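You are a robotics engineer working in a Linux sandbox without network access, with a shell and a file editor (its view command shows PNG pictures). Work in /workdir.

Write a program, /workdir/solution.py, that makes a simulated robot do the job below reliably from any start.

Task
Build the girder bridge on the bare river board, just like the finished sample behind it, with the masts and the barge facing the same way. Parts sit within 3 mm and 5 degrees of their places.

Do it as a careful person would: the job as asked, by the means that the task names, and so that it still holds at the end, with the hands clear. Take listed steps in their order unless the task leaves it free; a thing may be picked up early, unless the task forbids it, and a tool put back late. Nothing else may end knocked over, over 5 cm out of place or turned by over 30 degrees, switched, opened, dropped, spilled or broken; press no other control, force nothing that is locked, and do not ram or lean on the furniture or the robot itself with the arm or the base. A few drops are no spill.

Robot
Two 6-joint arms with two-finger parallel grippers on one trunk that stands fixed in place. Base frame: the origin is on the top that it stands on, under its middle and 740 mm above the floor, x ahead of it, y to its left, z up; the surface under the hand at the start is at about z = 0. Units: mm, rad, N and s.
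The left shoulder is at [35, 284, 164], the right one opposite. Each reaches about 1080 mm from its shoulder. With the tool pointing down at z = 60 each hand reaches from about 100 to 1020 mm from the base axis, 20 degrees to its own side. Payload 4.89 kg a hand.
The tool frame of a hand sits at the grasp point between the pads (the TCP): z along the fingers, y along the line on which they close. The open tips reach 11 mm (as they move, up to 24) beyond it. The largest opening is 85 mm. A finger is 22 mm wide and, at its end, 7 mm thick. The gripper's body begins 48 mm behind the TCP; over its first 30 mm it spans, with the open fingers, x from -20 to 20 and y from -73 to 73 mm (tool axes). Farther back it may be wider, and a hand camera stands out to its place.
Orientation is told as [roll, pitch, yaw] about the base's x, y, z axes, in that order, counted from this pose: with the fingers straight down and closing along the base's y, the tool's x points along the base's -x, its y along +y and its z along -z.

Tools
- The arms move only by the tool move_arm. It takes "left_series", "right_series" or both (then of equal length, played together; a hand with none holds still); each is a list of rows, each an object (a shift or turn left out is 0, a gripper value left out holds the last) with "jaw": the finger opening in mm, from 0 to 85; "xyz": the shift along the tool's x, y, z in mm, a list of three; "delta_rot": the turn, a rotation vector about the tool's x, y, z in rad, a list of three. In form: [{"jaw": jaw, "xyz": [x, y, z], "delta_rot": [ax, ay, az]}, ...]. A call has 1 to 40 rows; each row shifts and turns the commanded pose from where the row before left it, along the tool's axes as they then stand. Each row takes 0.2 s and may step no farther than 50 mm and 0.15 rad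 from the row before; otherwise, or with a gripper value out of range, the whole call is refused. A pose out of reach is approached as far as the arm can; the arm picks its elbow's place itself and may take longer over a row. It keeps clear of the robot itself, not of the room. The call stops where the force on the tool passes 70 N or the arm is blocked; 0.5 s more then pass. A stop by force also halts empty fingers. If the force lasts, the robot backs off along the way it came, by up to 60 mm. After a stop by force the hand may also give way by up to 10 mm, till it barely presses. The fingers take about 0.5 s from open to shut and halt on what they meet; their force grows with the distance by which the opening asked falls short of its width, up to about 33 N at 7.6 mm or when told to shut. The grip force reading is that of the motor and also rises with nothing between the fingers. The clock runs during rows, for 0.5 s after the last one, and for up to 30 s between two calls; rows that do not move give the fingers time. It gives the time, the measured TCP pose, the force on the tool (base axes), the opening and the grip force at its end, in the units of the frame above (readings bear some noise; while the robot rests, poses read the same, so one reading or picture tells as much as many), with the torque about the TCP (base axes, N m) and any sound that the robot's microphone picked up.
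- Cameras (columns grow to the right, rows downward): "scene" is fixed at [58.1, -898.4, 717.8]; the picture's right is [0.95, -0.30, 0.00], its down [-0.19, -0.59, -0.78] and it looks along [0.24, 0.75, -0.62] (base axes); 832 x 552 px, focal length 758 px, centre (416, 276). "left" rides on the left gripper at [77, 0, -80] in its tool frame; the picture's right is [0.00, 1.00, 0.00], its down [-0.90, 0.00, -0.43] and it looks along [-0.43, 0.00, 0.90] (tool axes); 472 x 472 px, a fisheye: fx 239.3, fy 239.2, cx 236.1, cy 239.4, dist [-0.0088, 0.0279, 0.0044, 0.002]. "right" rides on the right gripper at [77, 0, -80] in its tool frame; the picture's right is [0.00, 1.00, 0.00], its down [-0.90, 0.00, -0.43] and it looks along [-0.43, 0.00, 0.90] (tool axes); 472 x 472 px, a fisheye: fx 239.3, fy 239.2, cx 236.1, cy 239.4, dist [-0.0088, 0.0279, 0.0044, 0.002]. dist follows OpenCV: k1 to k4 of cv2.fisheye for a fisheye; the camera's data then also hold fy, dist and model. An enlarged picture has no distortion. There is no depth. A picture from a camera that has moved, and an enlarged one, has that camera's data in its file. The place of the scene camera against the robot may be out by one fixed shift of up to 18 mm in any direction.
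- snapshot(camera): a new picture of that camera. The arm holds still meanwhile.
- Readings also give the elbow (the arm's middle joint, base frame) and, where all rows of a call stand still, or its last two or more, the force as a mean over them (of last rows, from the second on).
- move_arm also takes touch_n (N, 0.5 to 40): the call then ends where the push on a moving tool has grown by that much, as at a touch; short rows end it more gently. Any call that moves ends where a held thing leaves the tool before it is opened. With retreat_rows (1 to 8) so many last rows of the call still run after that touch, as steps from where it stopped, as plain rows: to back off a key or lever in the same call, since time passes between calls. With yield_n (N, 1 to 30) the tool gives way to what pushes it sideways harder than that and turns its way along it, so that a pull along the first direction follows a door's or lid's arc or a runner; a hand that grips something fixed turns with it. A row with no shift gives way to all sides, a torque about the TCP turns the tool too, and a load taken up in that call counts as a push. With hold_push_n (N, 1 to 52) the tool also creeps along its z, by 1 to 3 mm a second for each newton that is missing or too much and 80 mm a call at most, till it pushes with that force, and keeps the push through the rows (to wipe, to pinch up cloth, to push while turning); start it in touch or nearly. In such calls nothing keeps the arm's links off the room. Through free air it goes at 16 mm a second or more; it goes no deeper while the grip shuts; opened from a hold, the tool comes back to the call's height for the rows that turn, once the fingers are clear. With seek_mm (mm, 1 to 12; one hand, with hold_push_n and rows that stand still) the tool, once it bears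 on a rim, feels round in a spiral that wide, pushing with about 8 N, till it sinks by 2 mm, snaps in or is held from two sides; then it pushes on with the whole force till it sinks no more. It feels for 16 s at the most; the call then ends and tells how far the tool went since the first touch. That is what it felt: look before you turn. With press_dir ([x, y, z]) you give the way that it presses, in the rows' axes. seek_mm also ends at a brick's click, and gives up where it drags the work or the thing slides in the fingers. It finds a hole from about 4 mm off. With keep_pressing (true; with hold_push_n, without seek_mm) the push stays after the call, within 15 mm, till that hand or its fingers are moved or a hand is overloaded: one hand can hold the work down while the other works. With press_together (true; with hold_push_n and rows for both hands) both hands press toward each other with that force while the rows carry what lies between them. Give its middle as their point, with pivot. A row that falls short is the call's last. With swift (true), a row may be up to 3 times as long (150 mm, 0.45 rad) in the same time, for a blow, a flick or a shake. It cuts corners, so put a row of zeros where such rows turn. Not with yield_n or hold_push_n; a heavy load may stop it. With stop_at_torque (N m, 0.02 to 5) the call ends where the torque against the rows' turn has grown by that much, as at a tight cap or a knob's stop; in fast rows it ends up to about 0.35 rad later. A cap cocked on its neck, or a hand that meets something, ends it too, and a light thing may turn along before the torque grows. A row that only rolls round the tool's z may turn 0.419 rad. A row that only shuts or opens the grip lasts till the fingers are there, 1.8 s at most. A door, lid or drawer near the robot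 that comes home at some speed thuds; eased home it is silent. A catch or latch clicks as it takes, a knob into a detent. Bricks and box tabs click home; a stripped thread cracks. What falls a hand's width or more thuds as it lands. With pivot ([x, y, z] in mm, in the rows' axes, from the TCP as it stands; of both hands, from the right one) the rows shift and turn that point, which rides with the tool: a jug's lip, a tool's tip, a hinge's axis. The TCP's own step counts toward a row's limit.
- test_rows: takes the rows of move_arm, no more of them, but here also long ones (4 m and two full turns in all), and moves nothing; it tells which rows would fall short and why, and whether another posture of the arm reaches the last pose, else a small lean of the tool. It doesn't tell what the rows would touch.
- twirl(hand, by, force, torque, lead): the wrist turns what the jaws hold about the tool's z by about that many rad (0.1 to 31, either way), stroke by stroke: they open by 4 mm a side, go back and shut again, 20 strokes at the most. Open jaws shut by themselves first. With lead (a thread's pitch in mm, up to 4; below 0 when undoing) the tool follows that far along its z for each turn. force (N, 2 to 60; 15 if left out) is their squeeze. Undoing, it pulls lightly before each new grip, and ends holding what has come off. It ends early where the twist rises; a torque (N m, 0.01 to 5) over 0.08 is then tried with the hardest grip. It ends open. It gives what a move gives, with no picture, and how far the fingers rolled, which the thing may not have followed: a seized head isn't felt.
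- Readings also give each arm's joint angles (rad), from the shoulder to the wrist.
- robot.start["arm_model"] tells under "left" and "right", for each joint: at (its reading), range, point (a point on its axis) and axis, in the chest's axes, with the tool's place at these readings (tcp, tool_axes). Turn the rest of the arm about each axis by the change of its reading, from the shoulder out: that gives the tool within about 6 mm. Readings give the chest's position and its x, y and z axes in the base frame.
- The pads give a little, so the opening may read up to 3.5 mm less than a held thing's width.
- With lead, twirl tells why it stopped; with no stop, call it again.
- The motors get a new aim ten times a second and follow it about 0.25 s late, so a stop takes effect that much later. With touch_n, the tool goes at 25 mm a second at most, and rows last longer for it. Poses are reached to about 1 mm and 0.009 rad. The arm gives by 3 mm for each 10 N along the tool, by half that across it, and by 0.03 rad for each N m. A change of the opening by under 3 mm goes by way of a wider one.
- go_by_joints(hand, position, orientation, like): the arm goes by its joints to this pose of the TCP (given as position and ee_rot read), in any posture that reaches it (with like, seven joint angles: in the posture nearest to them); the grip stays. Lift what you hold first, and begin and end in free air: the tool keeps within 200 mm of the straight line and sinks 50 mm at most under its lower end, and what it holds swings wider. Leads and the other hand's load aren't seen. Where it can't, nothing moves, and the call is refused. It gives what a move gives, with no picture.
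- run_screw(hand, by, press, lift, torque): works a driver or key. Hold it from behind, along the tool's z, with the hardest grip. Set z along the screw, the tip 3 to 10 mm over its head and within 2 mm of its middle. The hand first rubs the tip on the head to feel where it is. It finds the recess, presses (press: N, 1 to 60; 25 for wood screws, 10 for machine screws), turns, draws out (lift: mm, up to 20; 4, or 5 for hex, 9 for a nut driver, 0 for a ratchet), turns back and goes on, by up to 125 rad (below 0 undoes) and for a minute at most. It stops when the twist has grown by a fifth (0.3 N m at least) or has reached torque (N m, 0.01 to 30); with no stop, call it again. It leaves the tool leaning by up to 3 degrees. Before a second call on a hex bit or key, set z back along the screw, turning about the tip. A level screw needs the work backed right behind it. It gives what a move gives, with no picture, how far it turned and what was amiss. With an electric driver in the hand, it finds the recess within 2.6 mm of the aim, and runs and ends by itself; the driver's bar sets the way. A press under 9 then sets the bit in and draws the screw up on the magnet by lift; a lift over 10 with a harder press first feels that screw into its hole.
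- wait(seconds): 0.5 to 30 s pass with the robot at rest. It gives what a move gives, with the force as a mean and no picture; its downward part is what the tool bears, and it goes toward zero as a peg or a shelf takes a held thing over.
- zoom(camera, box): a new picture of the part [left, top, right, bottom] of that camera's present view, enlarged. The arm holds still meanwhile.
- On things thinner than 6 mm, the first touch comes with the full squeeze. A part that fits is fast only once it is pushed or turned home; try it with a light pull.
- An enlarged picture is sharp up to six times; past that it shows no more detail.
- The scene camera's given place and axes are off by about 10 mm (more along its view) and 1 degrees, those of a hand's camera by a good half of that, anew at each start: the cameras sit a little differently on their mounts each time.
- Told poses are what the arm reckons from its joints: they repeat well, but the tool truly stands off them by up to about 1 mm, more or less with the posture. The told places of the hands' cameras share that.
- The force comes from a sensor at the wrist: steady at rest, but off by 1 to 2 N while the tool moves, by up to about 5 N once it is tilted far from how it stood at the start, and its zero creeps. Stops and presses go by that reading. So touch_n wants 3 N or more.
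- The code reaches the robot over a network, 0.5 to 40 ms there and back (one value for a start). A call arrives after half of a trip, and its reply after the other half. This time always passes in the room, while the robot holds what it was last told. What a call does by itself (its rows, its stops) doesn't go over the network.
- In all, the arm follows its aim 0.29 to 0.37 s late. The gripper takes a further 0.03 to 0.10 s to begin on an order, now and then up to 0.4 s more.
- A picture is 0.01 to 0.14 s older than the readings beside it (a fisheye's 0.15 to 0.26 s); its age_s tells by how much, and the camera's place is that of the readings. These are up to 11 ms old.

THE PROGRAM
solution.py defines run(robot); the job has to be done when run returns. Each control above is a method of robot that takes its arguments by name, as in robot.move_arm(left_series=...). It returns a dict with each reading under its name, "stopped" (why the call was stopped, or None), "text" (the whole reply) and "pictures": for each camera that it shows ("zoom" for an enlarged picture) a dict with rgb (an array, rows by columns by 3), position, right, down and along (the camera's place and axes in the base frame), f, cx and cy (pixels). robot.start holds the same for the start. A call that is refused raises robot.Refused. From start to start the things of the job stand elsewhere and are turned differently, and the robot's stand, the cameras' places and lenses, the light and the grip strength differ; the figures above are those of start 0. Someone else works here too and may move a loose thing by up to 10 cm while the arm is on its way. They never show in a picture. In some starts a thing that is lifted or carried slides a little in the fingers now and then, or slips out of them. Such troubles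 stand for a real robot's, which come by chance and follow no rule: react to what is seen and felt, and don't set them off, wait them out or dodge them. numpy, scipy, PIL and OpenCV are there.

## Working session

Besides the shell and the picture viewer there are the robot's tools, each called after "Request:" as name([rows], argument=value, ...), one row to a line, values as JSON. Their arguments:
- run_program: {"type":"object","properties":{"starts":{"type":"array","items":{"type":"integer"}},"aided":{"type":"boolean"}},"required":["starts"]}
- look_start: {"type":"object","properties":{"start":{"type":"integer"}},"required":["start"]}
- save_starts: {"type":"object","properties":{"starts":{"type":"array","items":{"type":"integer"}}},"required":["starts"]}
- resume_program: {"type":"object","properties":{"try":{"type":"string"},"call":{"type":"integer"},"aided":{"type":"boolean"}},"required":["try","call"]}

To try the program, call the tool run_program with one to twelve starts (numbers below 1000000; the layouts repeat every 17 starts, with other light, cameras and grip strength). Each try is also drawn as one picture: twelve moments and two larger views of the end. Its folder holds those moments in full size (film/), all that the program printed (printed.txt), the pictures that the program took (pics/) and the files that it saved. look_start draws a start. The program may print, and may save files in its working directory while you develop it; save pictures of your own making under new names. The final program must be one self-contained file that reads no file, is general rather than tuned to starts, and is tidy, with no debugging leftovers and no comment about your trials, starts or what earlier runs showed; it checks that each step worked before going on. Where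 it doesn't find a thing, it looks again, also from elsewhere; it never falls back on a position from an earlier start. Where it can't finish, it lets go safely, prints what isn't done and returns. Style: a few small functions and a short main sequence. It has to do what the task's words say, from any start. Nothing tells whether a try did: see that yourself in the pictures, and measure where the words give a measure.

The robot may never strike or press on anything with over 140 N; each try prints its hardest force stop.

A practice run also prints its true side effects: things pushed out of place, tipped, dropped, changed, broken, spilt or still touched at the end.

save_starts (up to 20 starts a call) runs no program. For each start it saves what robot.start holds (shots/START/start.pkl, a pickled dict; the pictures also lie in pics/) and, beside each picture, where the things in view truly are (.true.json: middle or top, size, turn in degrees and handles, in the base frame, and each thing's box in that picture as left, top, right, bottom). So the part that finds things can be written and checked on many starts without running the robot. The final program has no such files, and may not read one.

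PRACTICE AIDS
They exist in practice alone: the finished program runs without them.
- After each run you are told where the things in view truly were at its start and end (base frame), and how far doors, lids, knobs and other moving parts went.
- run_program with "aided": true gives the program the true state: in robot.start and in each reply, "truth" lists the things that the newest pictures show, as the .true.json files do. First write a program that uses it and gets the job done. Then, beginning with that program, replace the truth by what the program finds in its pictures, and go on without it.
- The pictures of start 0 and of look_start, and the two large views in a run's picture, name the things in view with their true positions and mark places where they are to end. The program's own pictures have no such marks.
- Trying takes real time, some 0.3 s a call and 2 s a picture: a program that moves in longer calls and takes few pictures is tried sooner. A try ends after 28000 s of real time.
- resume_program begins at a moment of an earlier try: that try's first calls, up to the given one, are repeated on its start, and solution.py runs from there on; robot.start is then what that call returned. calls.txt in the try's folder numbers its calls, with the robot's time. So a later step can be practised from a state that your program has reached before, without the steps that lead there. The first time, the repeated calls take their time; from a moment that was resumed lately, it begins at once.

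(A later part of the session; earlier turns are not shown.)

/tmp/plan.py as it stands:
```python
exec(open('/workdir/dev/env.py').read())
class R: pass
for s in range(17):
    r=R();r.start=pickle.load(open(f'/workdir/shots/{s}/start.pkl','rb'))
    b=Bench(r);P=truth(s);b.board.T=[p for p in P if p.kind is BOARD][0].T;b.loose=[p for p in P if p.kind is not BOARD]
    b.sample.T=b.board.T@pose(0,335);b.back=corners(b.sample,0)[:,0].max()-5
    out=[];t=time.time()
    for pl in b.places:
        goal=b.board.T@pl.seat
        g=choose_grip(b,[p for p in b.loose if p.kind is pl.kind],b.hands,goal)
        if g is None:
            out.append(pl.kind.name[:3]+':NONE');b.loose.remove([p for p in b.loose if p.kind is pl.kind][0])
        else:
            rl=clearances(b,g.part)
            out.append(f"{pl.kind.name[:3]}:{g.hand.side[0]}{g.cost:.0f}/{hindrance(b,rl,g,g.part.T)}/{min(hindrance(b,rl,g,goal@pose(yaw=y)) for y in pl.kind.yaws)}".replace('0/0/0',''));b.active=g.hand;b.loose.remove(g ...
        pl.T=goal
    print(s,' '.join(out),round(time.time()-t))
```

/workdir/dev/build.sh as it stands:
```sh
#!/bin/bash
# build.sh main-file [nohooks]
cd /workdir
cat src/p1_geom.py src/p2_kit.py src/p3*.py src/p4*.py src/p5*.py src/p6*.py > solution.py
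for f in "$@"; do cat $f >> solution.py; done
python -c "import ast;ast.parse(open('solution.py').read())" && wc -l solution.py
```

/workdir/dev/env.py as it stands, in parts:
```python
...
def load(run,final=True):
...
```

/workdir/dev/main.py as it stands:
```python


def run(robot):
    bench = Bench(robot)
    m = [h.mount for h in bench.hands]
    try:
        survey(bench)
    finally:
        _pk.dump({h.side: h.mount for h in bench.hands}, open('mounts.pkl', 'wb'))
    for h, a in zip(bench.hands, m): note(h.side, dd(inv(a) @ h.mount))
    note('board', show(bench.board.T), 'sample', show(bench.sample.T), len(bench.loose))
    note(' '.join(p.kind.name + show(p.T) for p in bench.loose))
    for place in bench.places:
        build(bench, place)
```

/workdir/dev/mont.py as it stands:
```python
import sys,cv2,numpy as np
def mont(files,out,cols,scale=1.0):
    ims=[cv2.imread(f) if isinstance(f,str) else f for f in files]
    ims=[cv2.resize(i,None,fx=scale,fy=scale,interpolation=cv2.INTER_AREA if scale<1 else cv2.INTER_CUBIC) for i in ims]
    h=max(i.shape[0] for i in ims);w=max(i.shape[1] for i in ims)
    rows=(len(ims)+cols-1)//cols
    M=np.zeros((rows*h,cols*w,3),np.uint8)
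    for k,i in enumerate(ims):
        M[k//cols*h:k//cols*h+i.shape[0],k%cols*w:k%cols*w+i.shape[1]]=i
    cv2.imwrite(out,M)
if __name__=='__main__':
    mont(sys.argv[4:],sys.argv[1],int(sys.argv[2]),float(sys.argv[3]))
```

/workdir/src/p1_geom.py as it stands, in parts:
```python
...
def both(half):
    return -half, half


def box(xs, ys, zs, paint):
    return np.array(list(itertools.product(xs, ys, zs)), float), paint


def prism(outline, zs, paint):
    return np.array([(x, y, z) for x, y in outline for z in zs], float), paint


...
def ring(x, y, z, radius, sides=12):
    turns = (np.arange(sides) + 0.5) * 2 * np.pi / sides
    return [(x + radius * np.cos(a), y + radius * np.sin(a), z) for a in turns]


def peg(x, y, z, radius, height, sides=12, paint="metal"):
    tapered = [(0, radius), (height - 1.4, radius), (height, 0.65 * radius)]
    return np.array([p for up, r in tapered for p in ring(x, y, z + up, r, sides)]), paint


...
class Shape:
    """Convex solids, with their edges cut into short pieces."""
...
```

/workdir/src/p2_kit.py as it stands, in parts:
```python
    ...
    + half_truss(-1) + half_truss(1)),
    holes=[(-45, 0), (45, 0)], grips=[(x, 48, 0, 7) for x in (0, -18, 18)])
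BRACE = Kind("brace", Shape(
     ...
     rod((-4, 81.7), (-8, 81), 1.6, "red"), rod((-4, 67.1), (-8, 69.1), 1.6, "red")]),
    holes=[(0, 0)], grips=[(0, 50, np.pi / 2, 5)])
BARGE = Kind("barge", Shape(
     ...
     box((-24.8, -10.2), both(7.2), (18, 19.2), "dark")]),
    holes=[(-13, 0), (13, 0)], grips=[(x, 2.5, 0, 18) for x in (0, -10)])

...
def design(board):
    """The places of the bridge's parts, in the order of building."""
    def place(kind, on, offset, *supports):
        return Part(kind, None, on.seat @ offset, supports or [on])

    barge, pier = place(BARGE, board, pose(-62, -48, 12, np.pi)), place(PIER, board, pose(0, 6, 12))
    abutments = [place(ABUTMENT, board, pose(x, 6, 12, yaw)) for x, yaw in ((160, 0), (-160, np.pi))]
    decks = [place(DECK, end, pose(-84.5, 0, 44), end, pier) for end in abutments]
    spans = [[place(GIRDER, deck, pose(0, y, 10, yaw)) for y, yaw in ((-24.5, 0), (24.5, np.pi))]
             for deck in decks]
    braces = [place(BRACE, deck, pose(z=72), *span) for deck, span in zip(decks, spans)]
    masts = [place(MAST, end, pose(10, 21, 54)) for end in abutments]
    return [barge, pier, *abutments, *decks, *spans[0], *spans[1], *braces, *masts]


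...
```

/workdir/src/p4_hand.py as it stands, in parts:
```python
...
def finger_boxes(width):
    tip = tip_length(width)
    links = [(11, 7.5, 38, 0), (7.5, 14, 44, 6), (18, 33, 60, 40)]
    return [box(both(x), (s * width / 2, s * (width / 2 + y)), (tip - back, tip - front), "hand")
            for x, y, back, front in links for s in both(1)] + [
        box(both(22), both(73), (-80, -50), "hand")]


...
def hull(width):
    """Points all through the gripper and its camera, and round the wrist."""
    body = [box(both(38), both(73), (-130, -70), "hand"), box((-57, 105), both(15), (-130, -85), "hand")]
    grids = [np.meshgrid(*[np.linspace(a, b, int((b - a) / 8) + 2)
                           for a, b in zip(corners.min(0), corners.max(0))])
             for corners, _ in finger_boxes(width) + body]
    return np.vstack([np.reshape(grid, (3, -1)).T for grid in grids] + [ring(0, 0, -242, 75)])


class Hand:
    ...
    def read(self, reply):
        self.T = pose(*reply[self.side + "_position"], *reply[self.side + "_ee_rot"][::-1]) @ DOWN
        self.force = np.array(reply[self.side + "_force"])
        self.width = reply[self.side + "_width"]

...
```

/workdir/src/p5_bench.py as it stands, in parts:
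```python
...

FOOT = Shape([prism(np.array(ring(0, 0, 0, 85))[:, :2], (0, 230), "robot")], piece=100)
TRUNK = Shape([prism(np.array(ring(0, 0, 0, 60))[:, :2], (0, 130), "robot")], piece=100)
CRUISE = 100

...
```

```bash
cd /workdir && python - <<'E'
p='src/p2_kit.py';s=open(p).read()
s=s.replace('grips=[(0, 50, np.pi / 2, 5)]','grips=[(0, 61, np.pi / 2, 5)]')
s=s.replace('grips=[(x, 2.5, 0, 18) for x in (0, -10)])','grips=[(0, 2.5, 0, 18), (-10, 2.5, 0, 18), (1.65, 2.5, np.pi / 2, 59.9)])')
s=s.replace('grips=[(x, 48, 0, 7) for x in (0, -18, 18)]','grips=[(x, 48, 0, 7) for x in (0, -20, 20)]')
s=s.replace('return [barge, pier, *abutments, *decks,','return [pier, *abutments, barge, *decks,')
open(p,'w').write(s)
p='src/p4_hand.py';s=open(p).read()
s=s.replace('''        box(both(22), both(73), (-80, -50), "hand")]''','''        box(both(22), both(64 + width / 9), (-102, -50), "hand")]''')
s=s.replace('''box(both(38), both(73), (-130, -70), "hand")''','''box(both(38), both(45), (-170, -70), "hand")''')
s=s.replace('[ring(0, 0, -242, 75)]','[ring(0, 0, -242, 65)]')
open(p,'w').write(s)
p='src/p5_bench.py';s=open(p).read()
s=s.replace('''FOOT = Shape([prism(np.array(ring(0, 0, 0, 85))[:, :2], (0, 230), "robot")], piece=100)
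TRUNK = Shape([prism(np.array(ring(0, 0, 0, 60))[:, :2], (0, 130), "robot")], piece=100)
''','''FOOT = Shape([post(62, 230), post(78, 30)], piece=100)
TRUNK = Shape([post(60, 130)], piece=100)
''')
open(p,'w').write(s)
p='src/p1_geom.py';s=open(p).read()
s=s.replace('''def peg(x''','''def post(radius, height):
    return np.array(ring(0, 0, 0, radius) + ring(0, 0, height, radius)), "robot"


def peg(x''')
open(p,'w').write(s)
E
python /tmp/plan.py; dev/build.sh dev/main.py dev/hooks.py
```

```text
0 pie:l abu:l abu:l bar:l2/0/0 dec:l dec:l0/3/0 gir:l gir:l gir:l gir:l bra:l bra:r mas:r mas:r 3
1 pie:l abu:l abu:l1/0/0 bar:l2/0/0 dec:l1/0/0 dec:l1/3/0 gir:l gir:l gir:l gir:r bra:r bra:r mas:r mas:r 2
2 pie:l abu:l abu:l bar:l2/0/0 dec:l dec:l1/0/0 gir:l gir:l gir:l gir:r bra:r bra:l mas:l mas:l 2
3 pie:l1/0/0 abu:l abu:r bar:r0/12/3 dec:r dec:r gir:r gir:r gir:r gir:l bra:l bra:r mas:r mas:r 2
4 pie:r abu:r abu:r1/0/3 bar:r0/0/3 dec:r dec:r2/0/0 gir:r gir:r gir:r gir:r bra:r bra:r mas:r mas:r 2
5 pie:l abu:l abu:r bar:r2/0/0 dec:r dec:r1/12/0 gir:r gir:r gir:r gir:r1/0/0 bra:r bra:l mas:l mas:l 2
6 pie:r abu:r abu:r1/0/0 bar:r4/0/3 dec:r dec:r1/0/0 gir:r gir:r gir:r gir:r bra:r bra:r mas:r mas:r 2
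7 pie:l abu:l abu:l bar:l2/0/0 dec:l dec:l2/3/0 gir:l gir:l gir:r gir:r bra:r bra:l mas:l mas:l 2
8 pie:l0/3/0 abu:l1/0/0 abu:r bar:r2/0/0 dec:r dec:r gir:r gir:r gir:r0/3/0 gir:r bra:l bra:l mas:l mas:l 2
9 pie:l abu:l abu:l bar:l0/0/3 dec:l dec:l1/0/0 gir:l gir:l gir:l gir:l bra:l bra:l mas:l mas:l 2
10 pie:l abu:l abu:l bar:l2/0/0 dec:l dec:l6/3/0 gir:l gir:l gir:l gir:r1/0/0 bra:r bra:l mas:l mas:l 2
11 pie:l0/3/0 abu:l abu:l bar:l2/0/0 dec:l dec:l2/3/0 gir:l gir:l gir:l gir:r bra:r bra:l mas:l mas:l 2
12 pie:l abu:l abu:l bar:l0/0/3 dec:l dec:l4/3/0 gir:l gir:l gir:l gir:l1/0/0 bra:l bra:l mas:l mas:l 2
13 pie:l abu:l abu:r bar:r2/0/0 dec:r dec:r4/3/0 gir:r gir:r gir:r gir:l1/0/0 bra:l bra:r mas:r mas:r 2
14 pie:l abu:l abu:l4/0/0 bar:l0/0/3 dec:l dec:l gir:l gir:l gir:l gir:r bra:r bra:r mas:r mas:r 2
15 pie:l abu:l abu:l4/0/0 bar:l2/0/0 dec:l dec:l gir:l gir:l gir:l gir:l bra:r bra:r mas:r mas:r 2
16 pie:l abu:r abu:r bar:r2/0/0 dec:r dec:r gir:r gir:r gir:r gir:l bra:l bra:l mas:l mas:l 2
1093 solution.py
```

Request:
run_program(starts=[0])

```text
start 0: the program crashed; ended at 795 s after 526 calls; force stops 0; side effects: none; picture: runs/012_start0/film.png
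truly, at the start (base frame, mm): stone pier middle [489.0, -89.0, 26.0], turned 169.0 degrees; red barge middle [484.0, -284.0, 10.0], turned 96.0 degrees; stone abutment middle [416.0, -344.0, 31.0], turned 125.0 degrees; track deck middle [404.0, -213.0, 9.0], turned -78.0 degrees; green top brace middle [523.0, -478.0, 5.0], turned 129.0 degrees; catenary mast middle [469.0, 11.0, 43.0], turned -46.0 degrees; green side girder middle [159.0, -267.0, 35.0], turned -91.0 degrees; green side girder middle [316.0, -384.0, 35.0], turned 84.0 degrees; stone abutment middle [388.0, 296.0, 31.0], turned -8.0 degrees; track deck middle [398.0, 122.0, 9.0], turned -91.0 degrees; green top brace middle [96.0, 121.0, 5.0], turned -37.0 degrees; catenary mast middle [504.0, 101.0, 43.0], turned 1.0 degrees; green side girder middle [267.0, 251.0, 35.0], turned -99.0 degrees; green side girder middle [322.0, 271.0, 35.0], turned 91.0 degrees; river board middle [279.0, -50.0, 10.0], turned -90.0 degrees; black headlamp middle [406.0, 477.0, 10.0], turned 160.0 degrees
truly, at the end (base frame, mm): stone pier middle [285.0, -50.0, 38.0], turned 90.0 degrees; red barge middle [231.0, 14.0, 22.0], turned 91.0 degrees; stone abutment middle [285.0, -210.0, 43.0], turned -90.0 degrees; track deck middle [285.0, -126.0, 65.0], turned 90.0 degrees; green top brace middle [162.0, 9.0, 5.0], turned 103.0 degrees; catenary mast middle [469.0, 11.0, 43.0], turned -46.0 degrees; green side girder middle [255.0, -126.0, 101.0], turned -90.0 degrees; green side girder middle [316.0, -126.0, 101.0], turned 90.0 degrees; stone abutment middle [285.0, 110.0, 43.0], turned 90.0 degrees; track deck middle [286.0, 25.0, 65.0], turned -90.0 degrees; green top brace middle [285.0, -127.0, 133.0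], turned 90.0 degrees; catenary mast middle [504.0, 101.0, 43.0], turned 1.0 degrees; green side girder middle [316.0, 25.0, 101.0], turned 90.0 degrees; green side girder middle [255.0, 25.0, 101.0], turned -90.0 degrees; river board middle [279.0, -50.0, 10.0], turned -90.0 degrees
 -0.27  0.04] 0.88
[132 789s]   remeasure river board (278.7,-50.1,-0.2,-90.0) 0.8
[132 789s]   remeasure girder (260.1,-126.2,66.2,-90.1) 0.88
[132 790s]   remeasure girder (309.5,-126.1,65.9,90.1) 0.89
[133 793s]   load [ 0.03 -0.08 -0.15  0.07  0.14 -0.09] 0.96
[133 793s]   remeasure river board (278.6,-50.0,-0.0,-90.0) 0.82
[133 793s]   remeasure girder (260.2,-126.2,66.2,-90.1) 0.89
[133 794s]   remeasure girder (309.5,-126.1,65.9,90.1) 0.87
[133 800s]   settled [-0.36 -0.06 10.92  0.23  0.06 -0.17] [-1.2  0.7  0.6]
[133 805s]   down [ 0.14  0.05  0.02  0.23  0.06 -0.17] [-1.1  0.6  1.3] stopped in row 16 (left hand): the force on the tool changed by as much as was asked; the commanded pose now lies on the row's line, as far along as the tool got
[135 813s]   remeasure brace (284.9,-126.1,128.6,-90.2) 0.81
[135 813s]   placed [ 0.53 -0.22  0.63  0.12 -0.01 -0.29]
[135 813s] brace right (522.4,-479.2,0.4,129.2) cost 0
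[137 833s]   found (522.5,-479.0,0.9,129.2)
[138 836s]   remeasure brace (522.6,-478.7,0.6,129.2) 0.97
[138 839s]   grip [-0.25  0.48  0.04  0.18 -0.12 -0.2 ] 58.0 [-0.2  0.1 -0.1]
Traceback (most recent call last):
  File "solution.py", line 1071, in run
    build(bench, place)
    ~~~~~^^^^^^^^^^^^^^
  File "solution.py", line 1057, in build
    put(bench, grip, place)
    ~~~^^^^^^^^^^^^^^^^^^^^
  File "solution.py", line 1021, in put
    views = look_at(bench, hand, site, goal @ turn @ inv(hand.held))
  File "solution.py", line 954, in look_at
    return bench.views(hand, [tool @ pose(*offset) for offset in offsets], corners(part, 25), count)
           ~~~~~~~~~~~^^^^^^^^^^^^^^^^^^^^^^^^^^^^^^^^^^^^^^^^^^^^^^^^^^^^^^^^^^^^^^^^^^^^^^^^^^^^^^
  File "solution.py", line 790, in views
    if len(views) < count and self.travel(hand, pose(z=max(self.above(hand, [T]) - T[2, 3], 0)) @ T):
                              ~~~~~~~~~~~^^^^^^^^^^^^^^^^^^^^^^^^^^^^^^^^^^^^^^^^^^^^^^^^^^^^^^^^^^^
  File "solution.py", line 783, in travel
    hand.go(*route, jaw=jaw)
    ~~~~~~~^^^^^^^^^^^^^^^^^
  File "solution.py", line 652, in go
    raise Trouble(f"the {self.side} arm stopped: {stopped}")
<run_path>.Trouble: the right arm stopped: stopped in row 27 (right hand): the held thing left the tool; the commanded pose is now the measured one
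```

```bash
cd /workdir && cut -c1-150 runs/012_start0/printed.txt | grep -v "remeasure" | sed 's/stopped in row.*//' | head -130
```

```text
[43 239s] sample barge [0.8  0.47]
[45 247s] sample mast [0.85 0.56 0.77 0.56]
[47 258s] sample mast [0.89 0.57 0.7  0.6 ]
[47 290s] left [ 0.8   4.98 12.66 -0.16 -0.59 -0.46]
[47 290s] right [ 3.37  0.09  3.72 -0.58 -0.21 -0.42]
[47 290s] board (278.7,-50.0,-0.0,-90.0) sample (613.4,-50.2,0.7,-90.0) 14
[47 290s] deck(397.5,121.5,0.4,89.2) deck(403.6,-213.2,0.3,102.3) abutment(387.2,295.4,0.8,-8.4) abutment(415.5,-344.7,0.5,125.3) girder(271.7,249.7,0
[47 290s] pier left (488.9,-89.8,-0.5,-11.3) cost 0
[49 313s]   found (488.6,-89.3,0.2,-10.8)
[50 320s]   grip [ 0.06  0.72 -0.21  0.12  0.09 -0.03] 56.1 [-0.5  0.7  0.3]
[52 329s]   load [ 0.09 -0.13 -0.3   0.14  0.44 -0.03] 1.0
[53 332s]   load [-0.06 -0.03  0.59 -0.11 -0.03  0.  ] 0.88
[53 334s]   settled [ 0.12  0.2  10.71  0.21 -0.05 -0.07] [-1.   0.6 -0.4]
[53 337s]   down [ 0.32 -0.06 -0.59  0.1  -0.05 -0.07] [-0.2  0.4  1.1] 
[55 344s]   placed [ 0.22  0.16 -0.13 -0.   -0.04 -0.14]
[55 344s] abutment left (415.5,-344.7,0.5,125.3) cost 0
[57 352s]   found (415.2,-343.9,0.3,125.3)
[58 362s]   grip [-0.23 -0.03 -1.31 -0.16 -0.23  0.18] 56.1 [-0.3  0.   1. ]
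[60 378s]   load [-0.04 -0.03  5.97 -0.2  -1.9   0.08] 0.94
[61 382s]   load [ 0.14 -0.03  0.1   0.21  1.29 -0.05] 0.86
[61 384s]   settled [ 0.37  0.06 11.56 -0.35 -0.01  0.13] [-0.6  0.7 -0.9]
[61 388s]   down [ 0.27  0.21 -0.14 -0.01 -0.13  0.19] [-0.4  0.4  1.4] 
[63 394s]   placed [ 0.26  0.09 -0.04  0.01  0.03  0.17]
[63 394s] abutment left (387.2,295.4,0.8,-8.4) cost 0
[65 403s]   found (387.3,295.6,0.7,-8.2)
[66 410s]   grip [-0.12 -0.45 -0.79 -0.01 -0.2  -0.25] 56.1 [-1.2  0.4  4. ]
[68 420s]   load [-0.65 -0.1   0.65  0.11  0.5   0.01] 0.94
[69 423s]   load [ 0.3   0.03 -0.5   0.02 -0.4   0.  ] 0.86
[69 427s]   settled [ 0.34  0.4  11.62  0.27  0.11  0.15] [-0.5  0.2 -0.5]
[69 430s]   down [ 0.54 -0.27  0.32 -0.02 -0.01  0.09] [-0.5  0.2  1. ] 
[71 436s]   placed [ 0.24  0.04  0.03 -0.02 -0.02  0.1 ]
[71 436s] barge left (483.9,-287.0,0.5,96.8) cost 2
[73 445s]   found (484.1,-285.8,0.7,96.5)
[74 452s]   grip [-0.02  0.86  0.04 -0.41  0.17 -0.34] 58.9 [-0.6  0.5  0.5]
[76 460s]   load [ 0.75  0.2  -0.55  0.01 -0.66 -0.02] 0.97
[77 463s]   load [-0.47  0.24  0.46  0.15  0.34 -0.15] 0.98
[77 464s]   settled [-0.21  0.47 11.27 -0.19 -0.    0.19] [-0.5  0.5  0.8]
[77 467s]   down [-0.05 -0.76  0.58 -0.19  0.11  0.19] [-0.3  0.9  1.4] 
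[79 473s]   placed [ 0.16 -0.19  0.35  0.01 -0.01  0.01]
[79 473s] deck left (403.6,-213.2,0.3,102.3) cost 0
[81 483s]   found (403.7,-212.8,0.6,102.3)
[82 489s]   grip [-0.06  0.62  0.14  0.07 -0.29  0.45] 58.0 [-0.4  0.7  0.6]
[84 500s]   load [ 0.08 -0.08  0.26  0.02  0.03 -0.11] 0.96
[85 503s]   load [-0.02 -0.02  0.1   0.05 -0.06 -0.03] 0.95
[85 507s]   settled [ 0.22 -0.19 10.88  0.17  0.13 -0.17] [ 0.1  0.4 -0.3]
[85 510s]   down [ 0.19  0.54  0.09  0.17 -0.04 -0.12] [-0.1  0.4  0.7] 
[87 516s]   placed [ 0.63  0.13  0.41  0.03  0.03 -0.08]
[87 516s] deck left (397.5,121.5,0.4,89.2) cost 0
[89 524s]   found (397.4,121.8,0.5,89.2)
[90 530s]   grip [ 0.05  0.54 -0.25 -0.27  0.04 -0.22] 58.0 [-0.3  0.3  0.7]
[92 537s]   load [ 0.21 -0.01  0.09  0.12 -0.04  0.12] 0.95
[93 541s]   load [-0.02  0.    0.07  0.04 -0.05  0.03] 0.95
[93 542s]   settled [-0.15 -0.46 10.26 -0.05 -0.07  0.31] [-0.2  0.8  0.2]
[93 547s]   down [-0.58 -0.29 -0.34 -0.05 -0.01  0.31] [-1.   1.1  1.2] 
[95 553s]   placed [-0.3  -0.23 -0.11 -0.03  0.02  0.23]
[95 553s] girder left (164.1,-267.4,0.0,-91.2) cost 0
[97 561s]   found (164.1,-266.7,0.4,-91.1)
[98 568s]   grip [-0.04 -0.14 -0.37 -0.21 -0.03 -0.29] 6.8 [-0.2  0.3  1.2]
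[100 575s]   load [-0.15 -0.22  1.38  0.08  0.53 -0.  ] 0.85
[101 578s]   load [ 0.48  0.18 -1.73 -0.02 -0.35 -0.07] 0.9
[101 580s]   settled [-0.04 -0.36 11.   -0.14  0.17 -0.23] [-0.4  0.8  0.4]
[101 584s]   down [ 0.07 -0.32  0.   -0.14  0.17 -0.23] [-0.2  0.5  1.2] 
[103 591s]   placed [ 0.51 -0.36  0.32  0.05 -0.01 -0.37]
[103 591s] girder left (309.9,-384.4,0.5,84.0) cost 0
[105 600s]   found (310.1,-383.9,0.2,84.0)
[106 608s]   grip [ 0.03 -0.2  -0.2   0.17  0.14  0.2 ] 6.8 [-0.6  0.5  0.8]
[108 616s]   load [ 0.08 -0.15 -0.19 -0.26  0.02 -0.11] 0.88
[109 620s]   load [ 0.09  0.06 -0.33 -0.01  0.17 -0.05] 0.88
[109 623s]   settled [ 0.18 -0.63 11.08 -0.16 -0.    0.34] [-0.5  0.3  0.4]
[109 627s]   down [-0.45 -0.67 -0.02 -0.16  0.11  0.34] [0.1 0.4 1.4] 
[111 634s]   placed [-0.87 -0.52  0.15 -0.07  0.07  0.03]
[111 634s] girder left (271.7,249.7,0.8,-99.3) cost 0
[113 644s]   found (272.0,250.1,0.4,-99.2)
[114 650s]   grip [-0.17 -0.36 -0.72  0.02 -0.23 -0.01] 6.8 [-0.3  0.4  1. ]
[116 662s]   load [ 0.06 -0.24  4.23 -0.64  0.02 -0.05] 0.91
[117 667s]   load [ 0.05 -0.11 -0.13 -0.13  0.01  0.04] 0.88
[117 671s]   settled [ 0.35 -0.8  11.44 -0.31 -0.08  0.07] [-0.6  0.6  0.3]
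[117 677s]   down [-0.09 -0.33 -0.36 -0.31  0.03  0.07] [-0.5  0.3  1.3] 
[119 683s]   placed [-0.17 -0.9   0.35 -0.09  0.07  0.32]
[119 683s] girder left (316.2,270.6,1.1,91.4) cost 0
[121 689s]   found (316.6,270.7,0.1,91.4)
[122 697s]   grip [-0.24 -0.03  0.06  0.23  0.2   0.23] 6.8 [-0.2  1.1  0.5]
[124 710s]   load [ 0.24 -0.15 -0.27 -0.4   0.06 -0.1 ] 0.91
[125 715s]   load [ 0.34  0.04 -1.06 -0.01  0.53  0.05] 0.86
[125 718s]   settled [ 0.43  0.15 11.11 -0.1  -0.07 -0.02] [-0.9  0.4  0.3]
[125 723s]   down [ 0.76  0.35  8.21 -0.1  -0.01 -0.02] [-0.1  0.6  1.4] 
[125 731s]   settled [ 0.62  0.24 11.31 -0.1   0.1  -0.02] [-1.   0.5 -0.1]
[125 734s]   down [ 0.62 -0.17  7.92 -0.04  0.51 -0.02] [-1.1  0.4  1.2] 
[125 738s]   settled [-0.83 -0.05 10.81  0.31 -0.18 -0.02] [-0.9  0.9 -0.3]
[125 745s]   down [-0.68  0.23  1.11  0.19  0.1  -0.02] [-1.   0.5  2.2] 
[127 753s]   placed [-0.    0.03  0.83  0.06 -0.03  0.14]
[127 753s] brace left (96.3,121.1,0.8,143.0) cost 0
[129 763s]   found (96.2,121.2,0.1,143.0)
[130 776s]   grip [ 0.11 -0.54 -1.07 -0.4  -0.06 -0.06] 58.0 [-1.1  0.2  2. ]
[132 789s]   load [-0.03 -0.02  0.38  0.16 -0.27  0.04] 0.88
[133 793s]   load [ 0.03 -0.08 -0.15  0.07  0.14 -0.09] 0.96
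[133 800s]   settled [-0.36 -0.06 10.92  0.23  0.06 -0.17] [-1.2  0.7  0.6]
[133 805s]   down [ 0.14  0.05  0.02  0.23  0.06 -0.17] [-1.1  0.6  1.3] 
[135 813s]   placed [ 0.53 -0.22  0.63  0.12 -0.01 -0.29]
[135 813s] brace right (522.4,-479.2,0.4,129.2) cost 0
[137 833s]   found (522.5,-479.0,0.9,129.2)
[138 839s]   grip [-0.25  0.48  0.04  0.18 -0.12 -0.2 ] 58.0 [-0.2  0.1 -0.1]
Traceback (most recent call last):
  File "solution.py", line 1071, in run
    build(bench, place)
    ~~~~~^^^^^^^^^^^^^^
  File "solution.py", line 1057, in build
    put(bench, grip, place)
    ~~~^^^^^^^^^^^^^^^^^^^^
  File "solution.py", line 1021, in put
    views = look_at(bench, hand, site, goal @ turn @ inv(hand.held))
  File "solution.py", line 954, in look_at
    return bench.views(hand, [tool @ pose(*offset) for offset in offsets], corners(part, 25), count)
           ~~~~~~~~~~~^^^^^^^^^^^^^^^^^^^^^^^^^^^^^^^^^^^^^^^^^^^^^^^^^^^^^^^^^^^^^^^^^^^^^^^^^^^^^^
  File "solution.py", line 790, in views
    if len(views) < count and self.travel(hand, pose(z=max(self.above(hand, [T]) - T[2, 3], 0)) @ T):
                              ~~~~~~~~~~~^^^^^^^^^^^^^^^^^^^^^^^^^^^^^^^^^^^^^^^^^^^^^^^^^^^^^^^^^^^
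  File "solution.py", line 783, in travel
    hand.go(*route, jaw=jaw)
    ~~~~~~~^^^^^^^^^^^^^^^^^
  File "solution.py", line 652, in go
    raise Trouble(f"the {self.side} arm stopped: {stopped}")
<run_path>.Trouble: the right arm stopped: 
```

View /workdir/runs/012_start0/film.png

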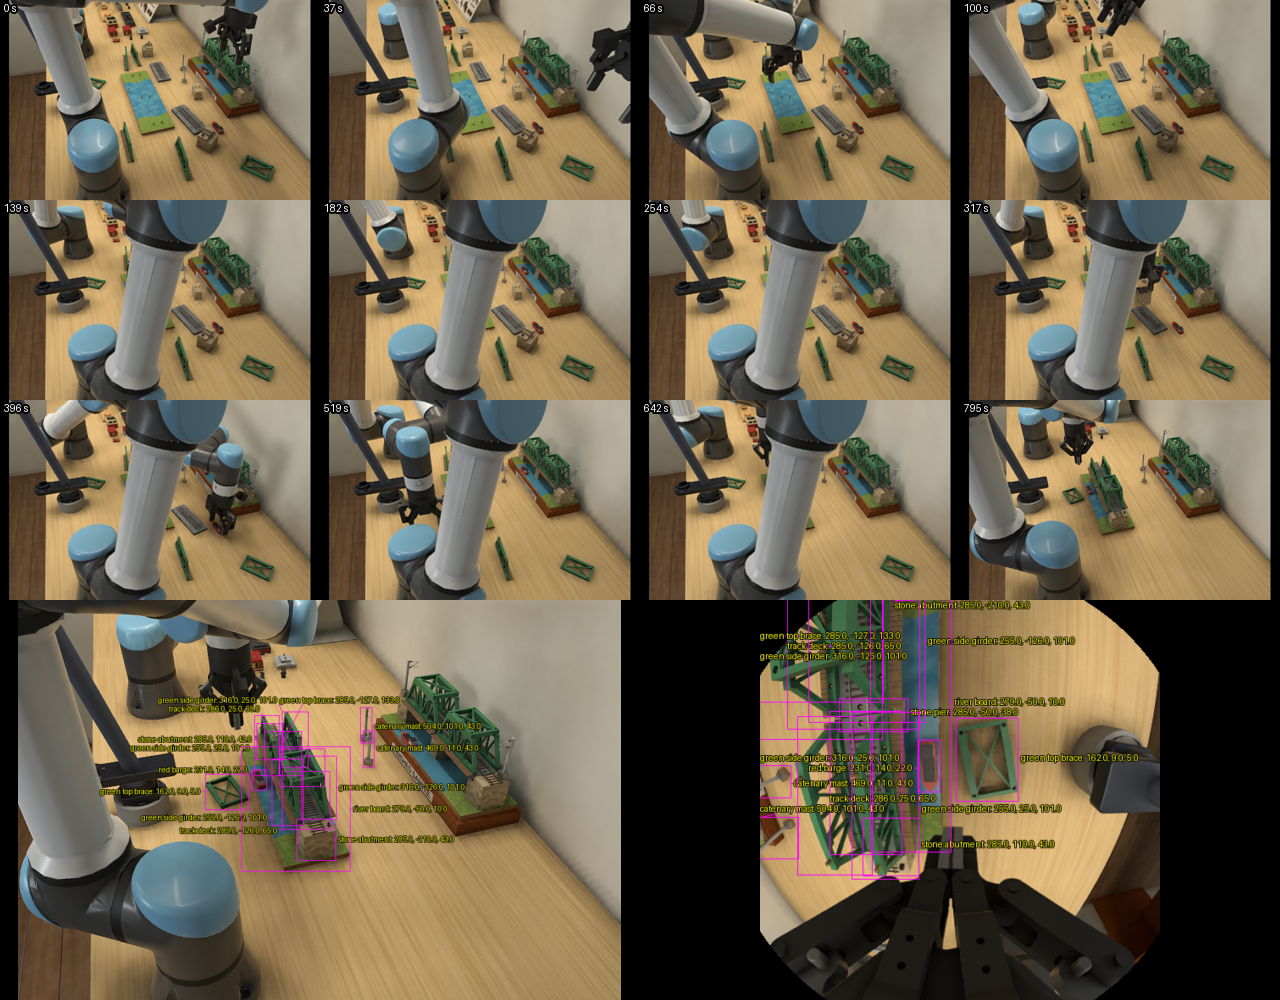

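```bash
cd /workdir && cat > /tmp/t10.py <<'E'
exec(open('/workdir/dev/env.py').read())
V,hs=load('012_start0')
sel=[v for v in V if v.who=='put'][:]
sel=[sel[i] for i in (0,1,3,4,5,6,9,10)]
cv2.imwrite('/tmp/m.png',np.vstack([np.hstack([cv2.resize(cv2.imread(v.file),(400,400),interpolation=cv2.INTER_AREA) for v in sel[i:i+4]]) for i in range(0,8,4)]))
E
python /tmp/t10.py; ls runs/012_start0/film; grep -n "" runs/012_start0/calls.txt | sed -n '135,175p' | tr '\n' ';'
```

```text
00_0s.png
01_37s.png
02_66s.png
03_100s.png
04_139s.png
05_182s.png
06_254s.png
07_317s.png
08_396s.png
09_519s.png
10_642s.png
11_795s.png
135:135 209.3 s move_arm;136:136 209.4 s zoom;137:137 209.5 s test_rows;138:138 212.8 s move_arm;139:139 212.8 s zoom;140:140 212.9 s test_rows;141:141 216.1 s move_arm;142:142 216.2 s zoom;143:143 216.4 s test_rows;144:144 220.7 s move_arm;145:145 220.7 s zoom;146:146 220.8 s test_rows;147:147 224.2 s move_arm;148:148 224.2 s zoom;149:149 254.3 s test_rows;150:150 257.7 s move_arm;151:151 257.7 s zoom;152:152 257.8 s test_rows;153:153 260.3 s move_arm;154:154 260.3 s zoom;155:155 260.8 s test_rows;156:156 263.1 s move_arm;157:157 263.1 s zoom;158:158 264.6 s move_arm;159:159 267.4 s move_arm;160:160 268.9 s move_arm;161:161 269.0 s test_rows;162:162 273.5 s move_arm;163:163 273.5 s zoom;164:164 273.6 s test_rows;165:165 276.4 s move_arm;166:166 276.4 s zoom;167:167 276.6 s test_rows;168:168 278.8 s move_arm;169:169 278.8 s zoom;170:170 280.4 s move_arm;171:171 284.2 s move_arm;172:172 285.6 s move_arm;173:173 285.8 s test_rows;174:174 288.0 s move_arm;175:175 288.0 s zoom;
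```

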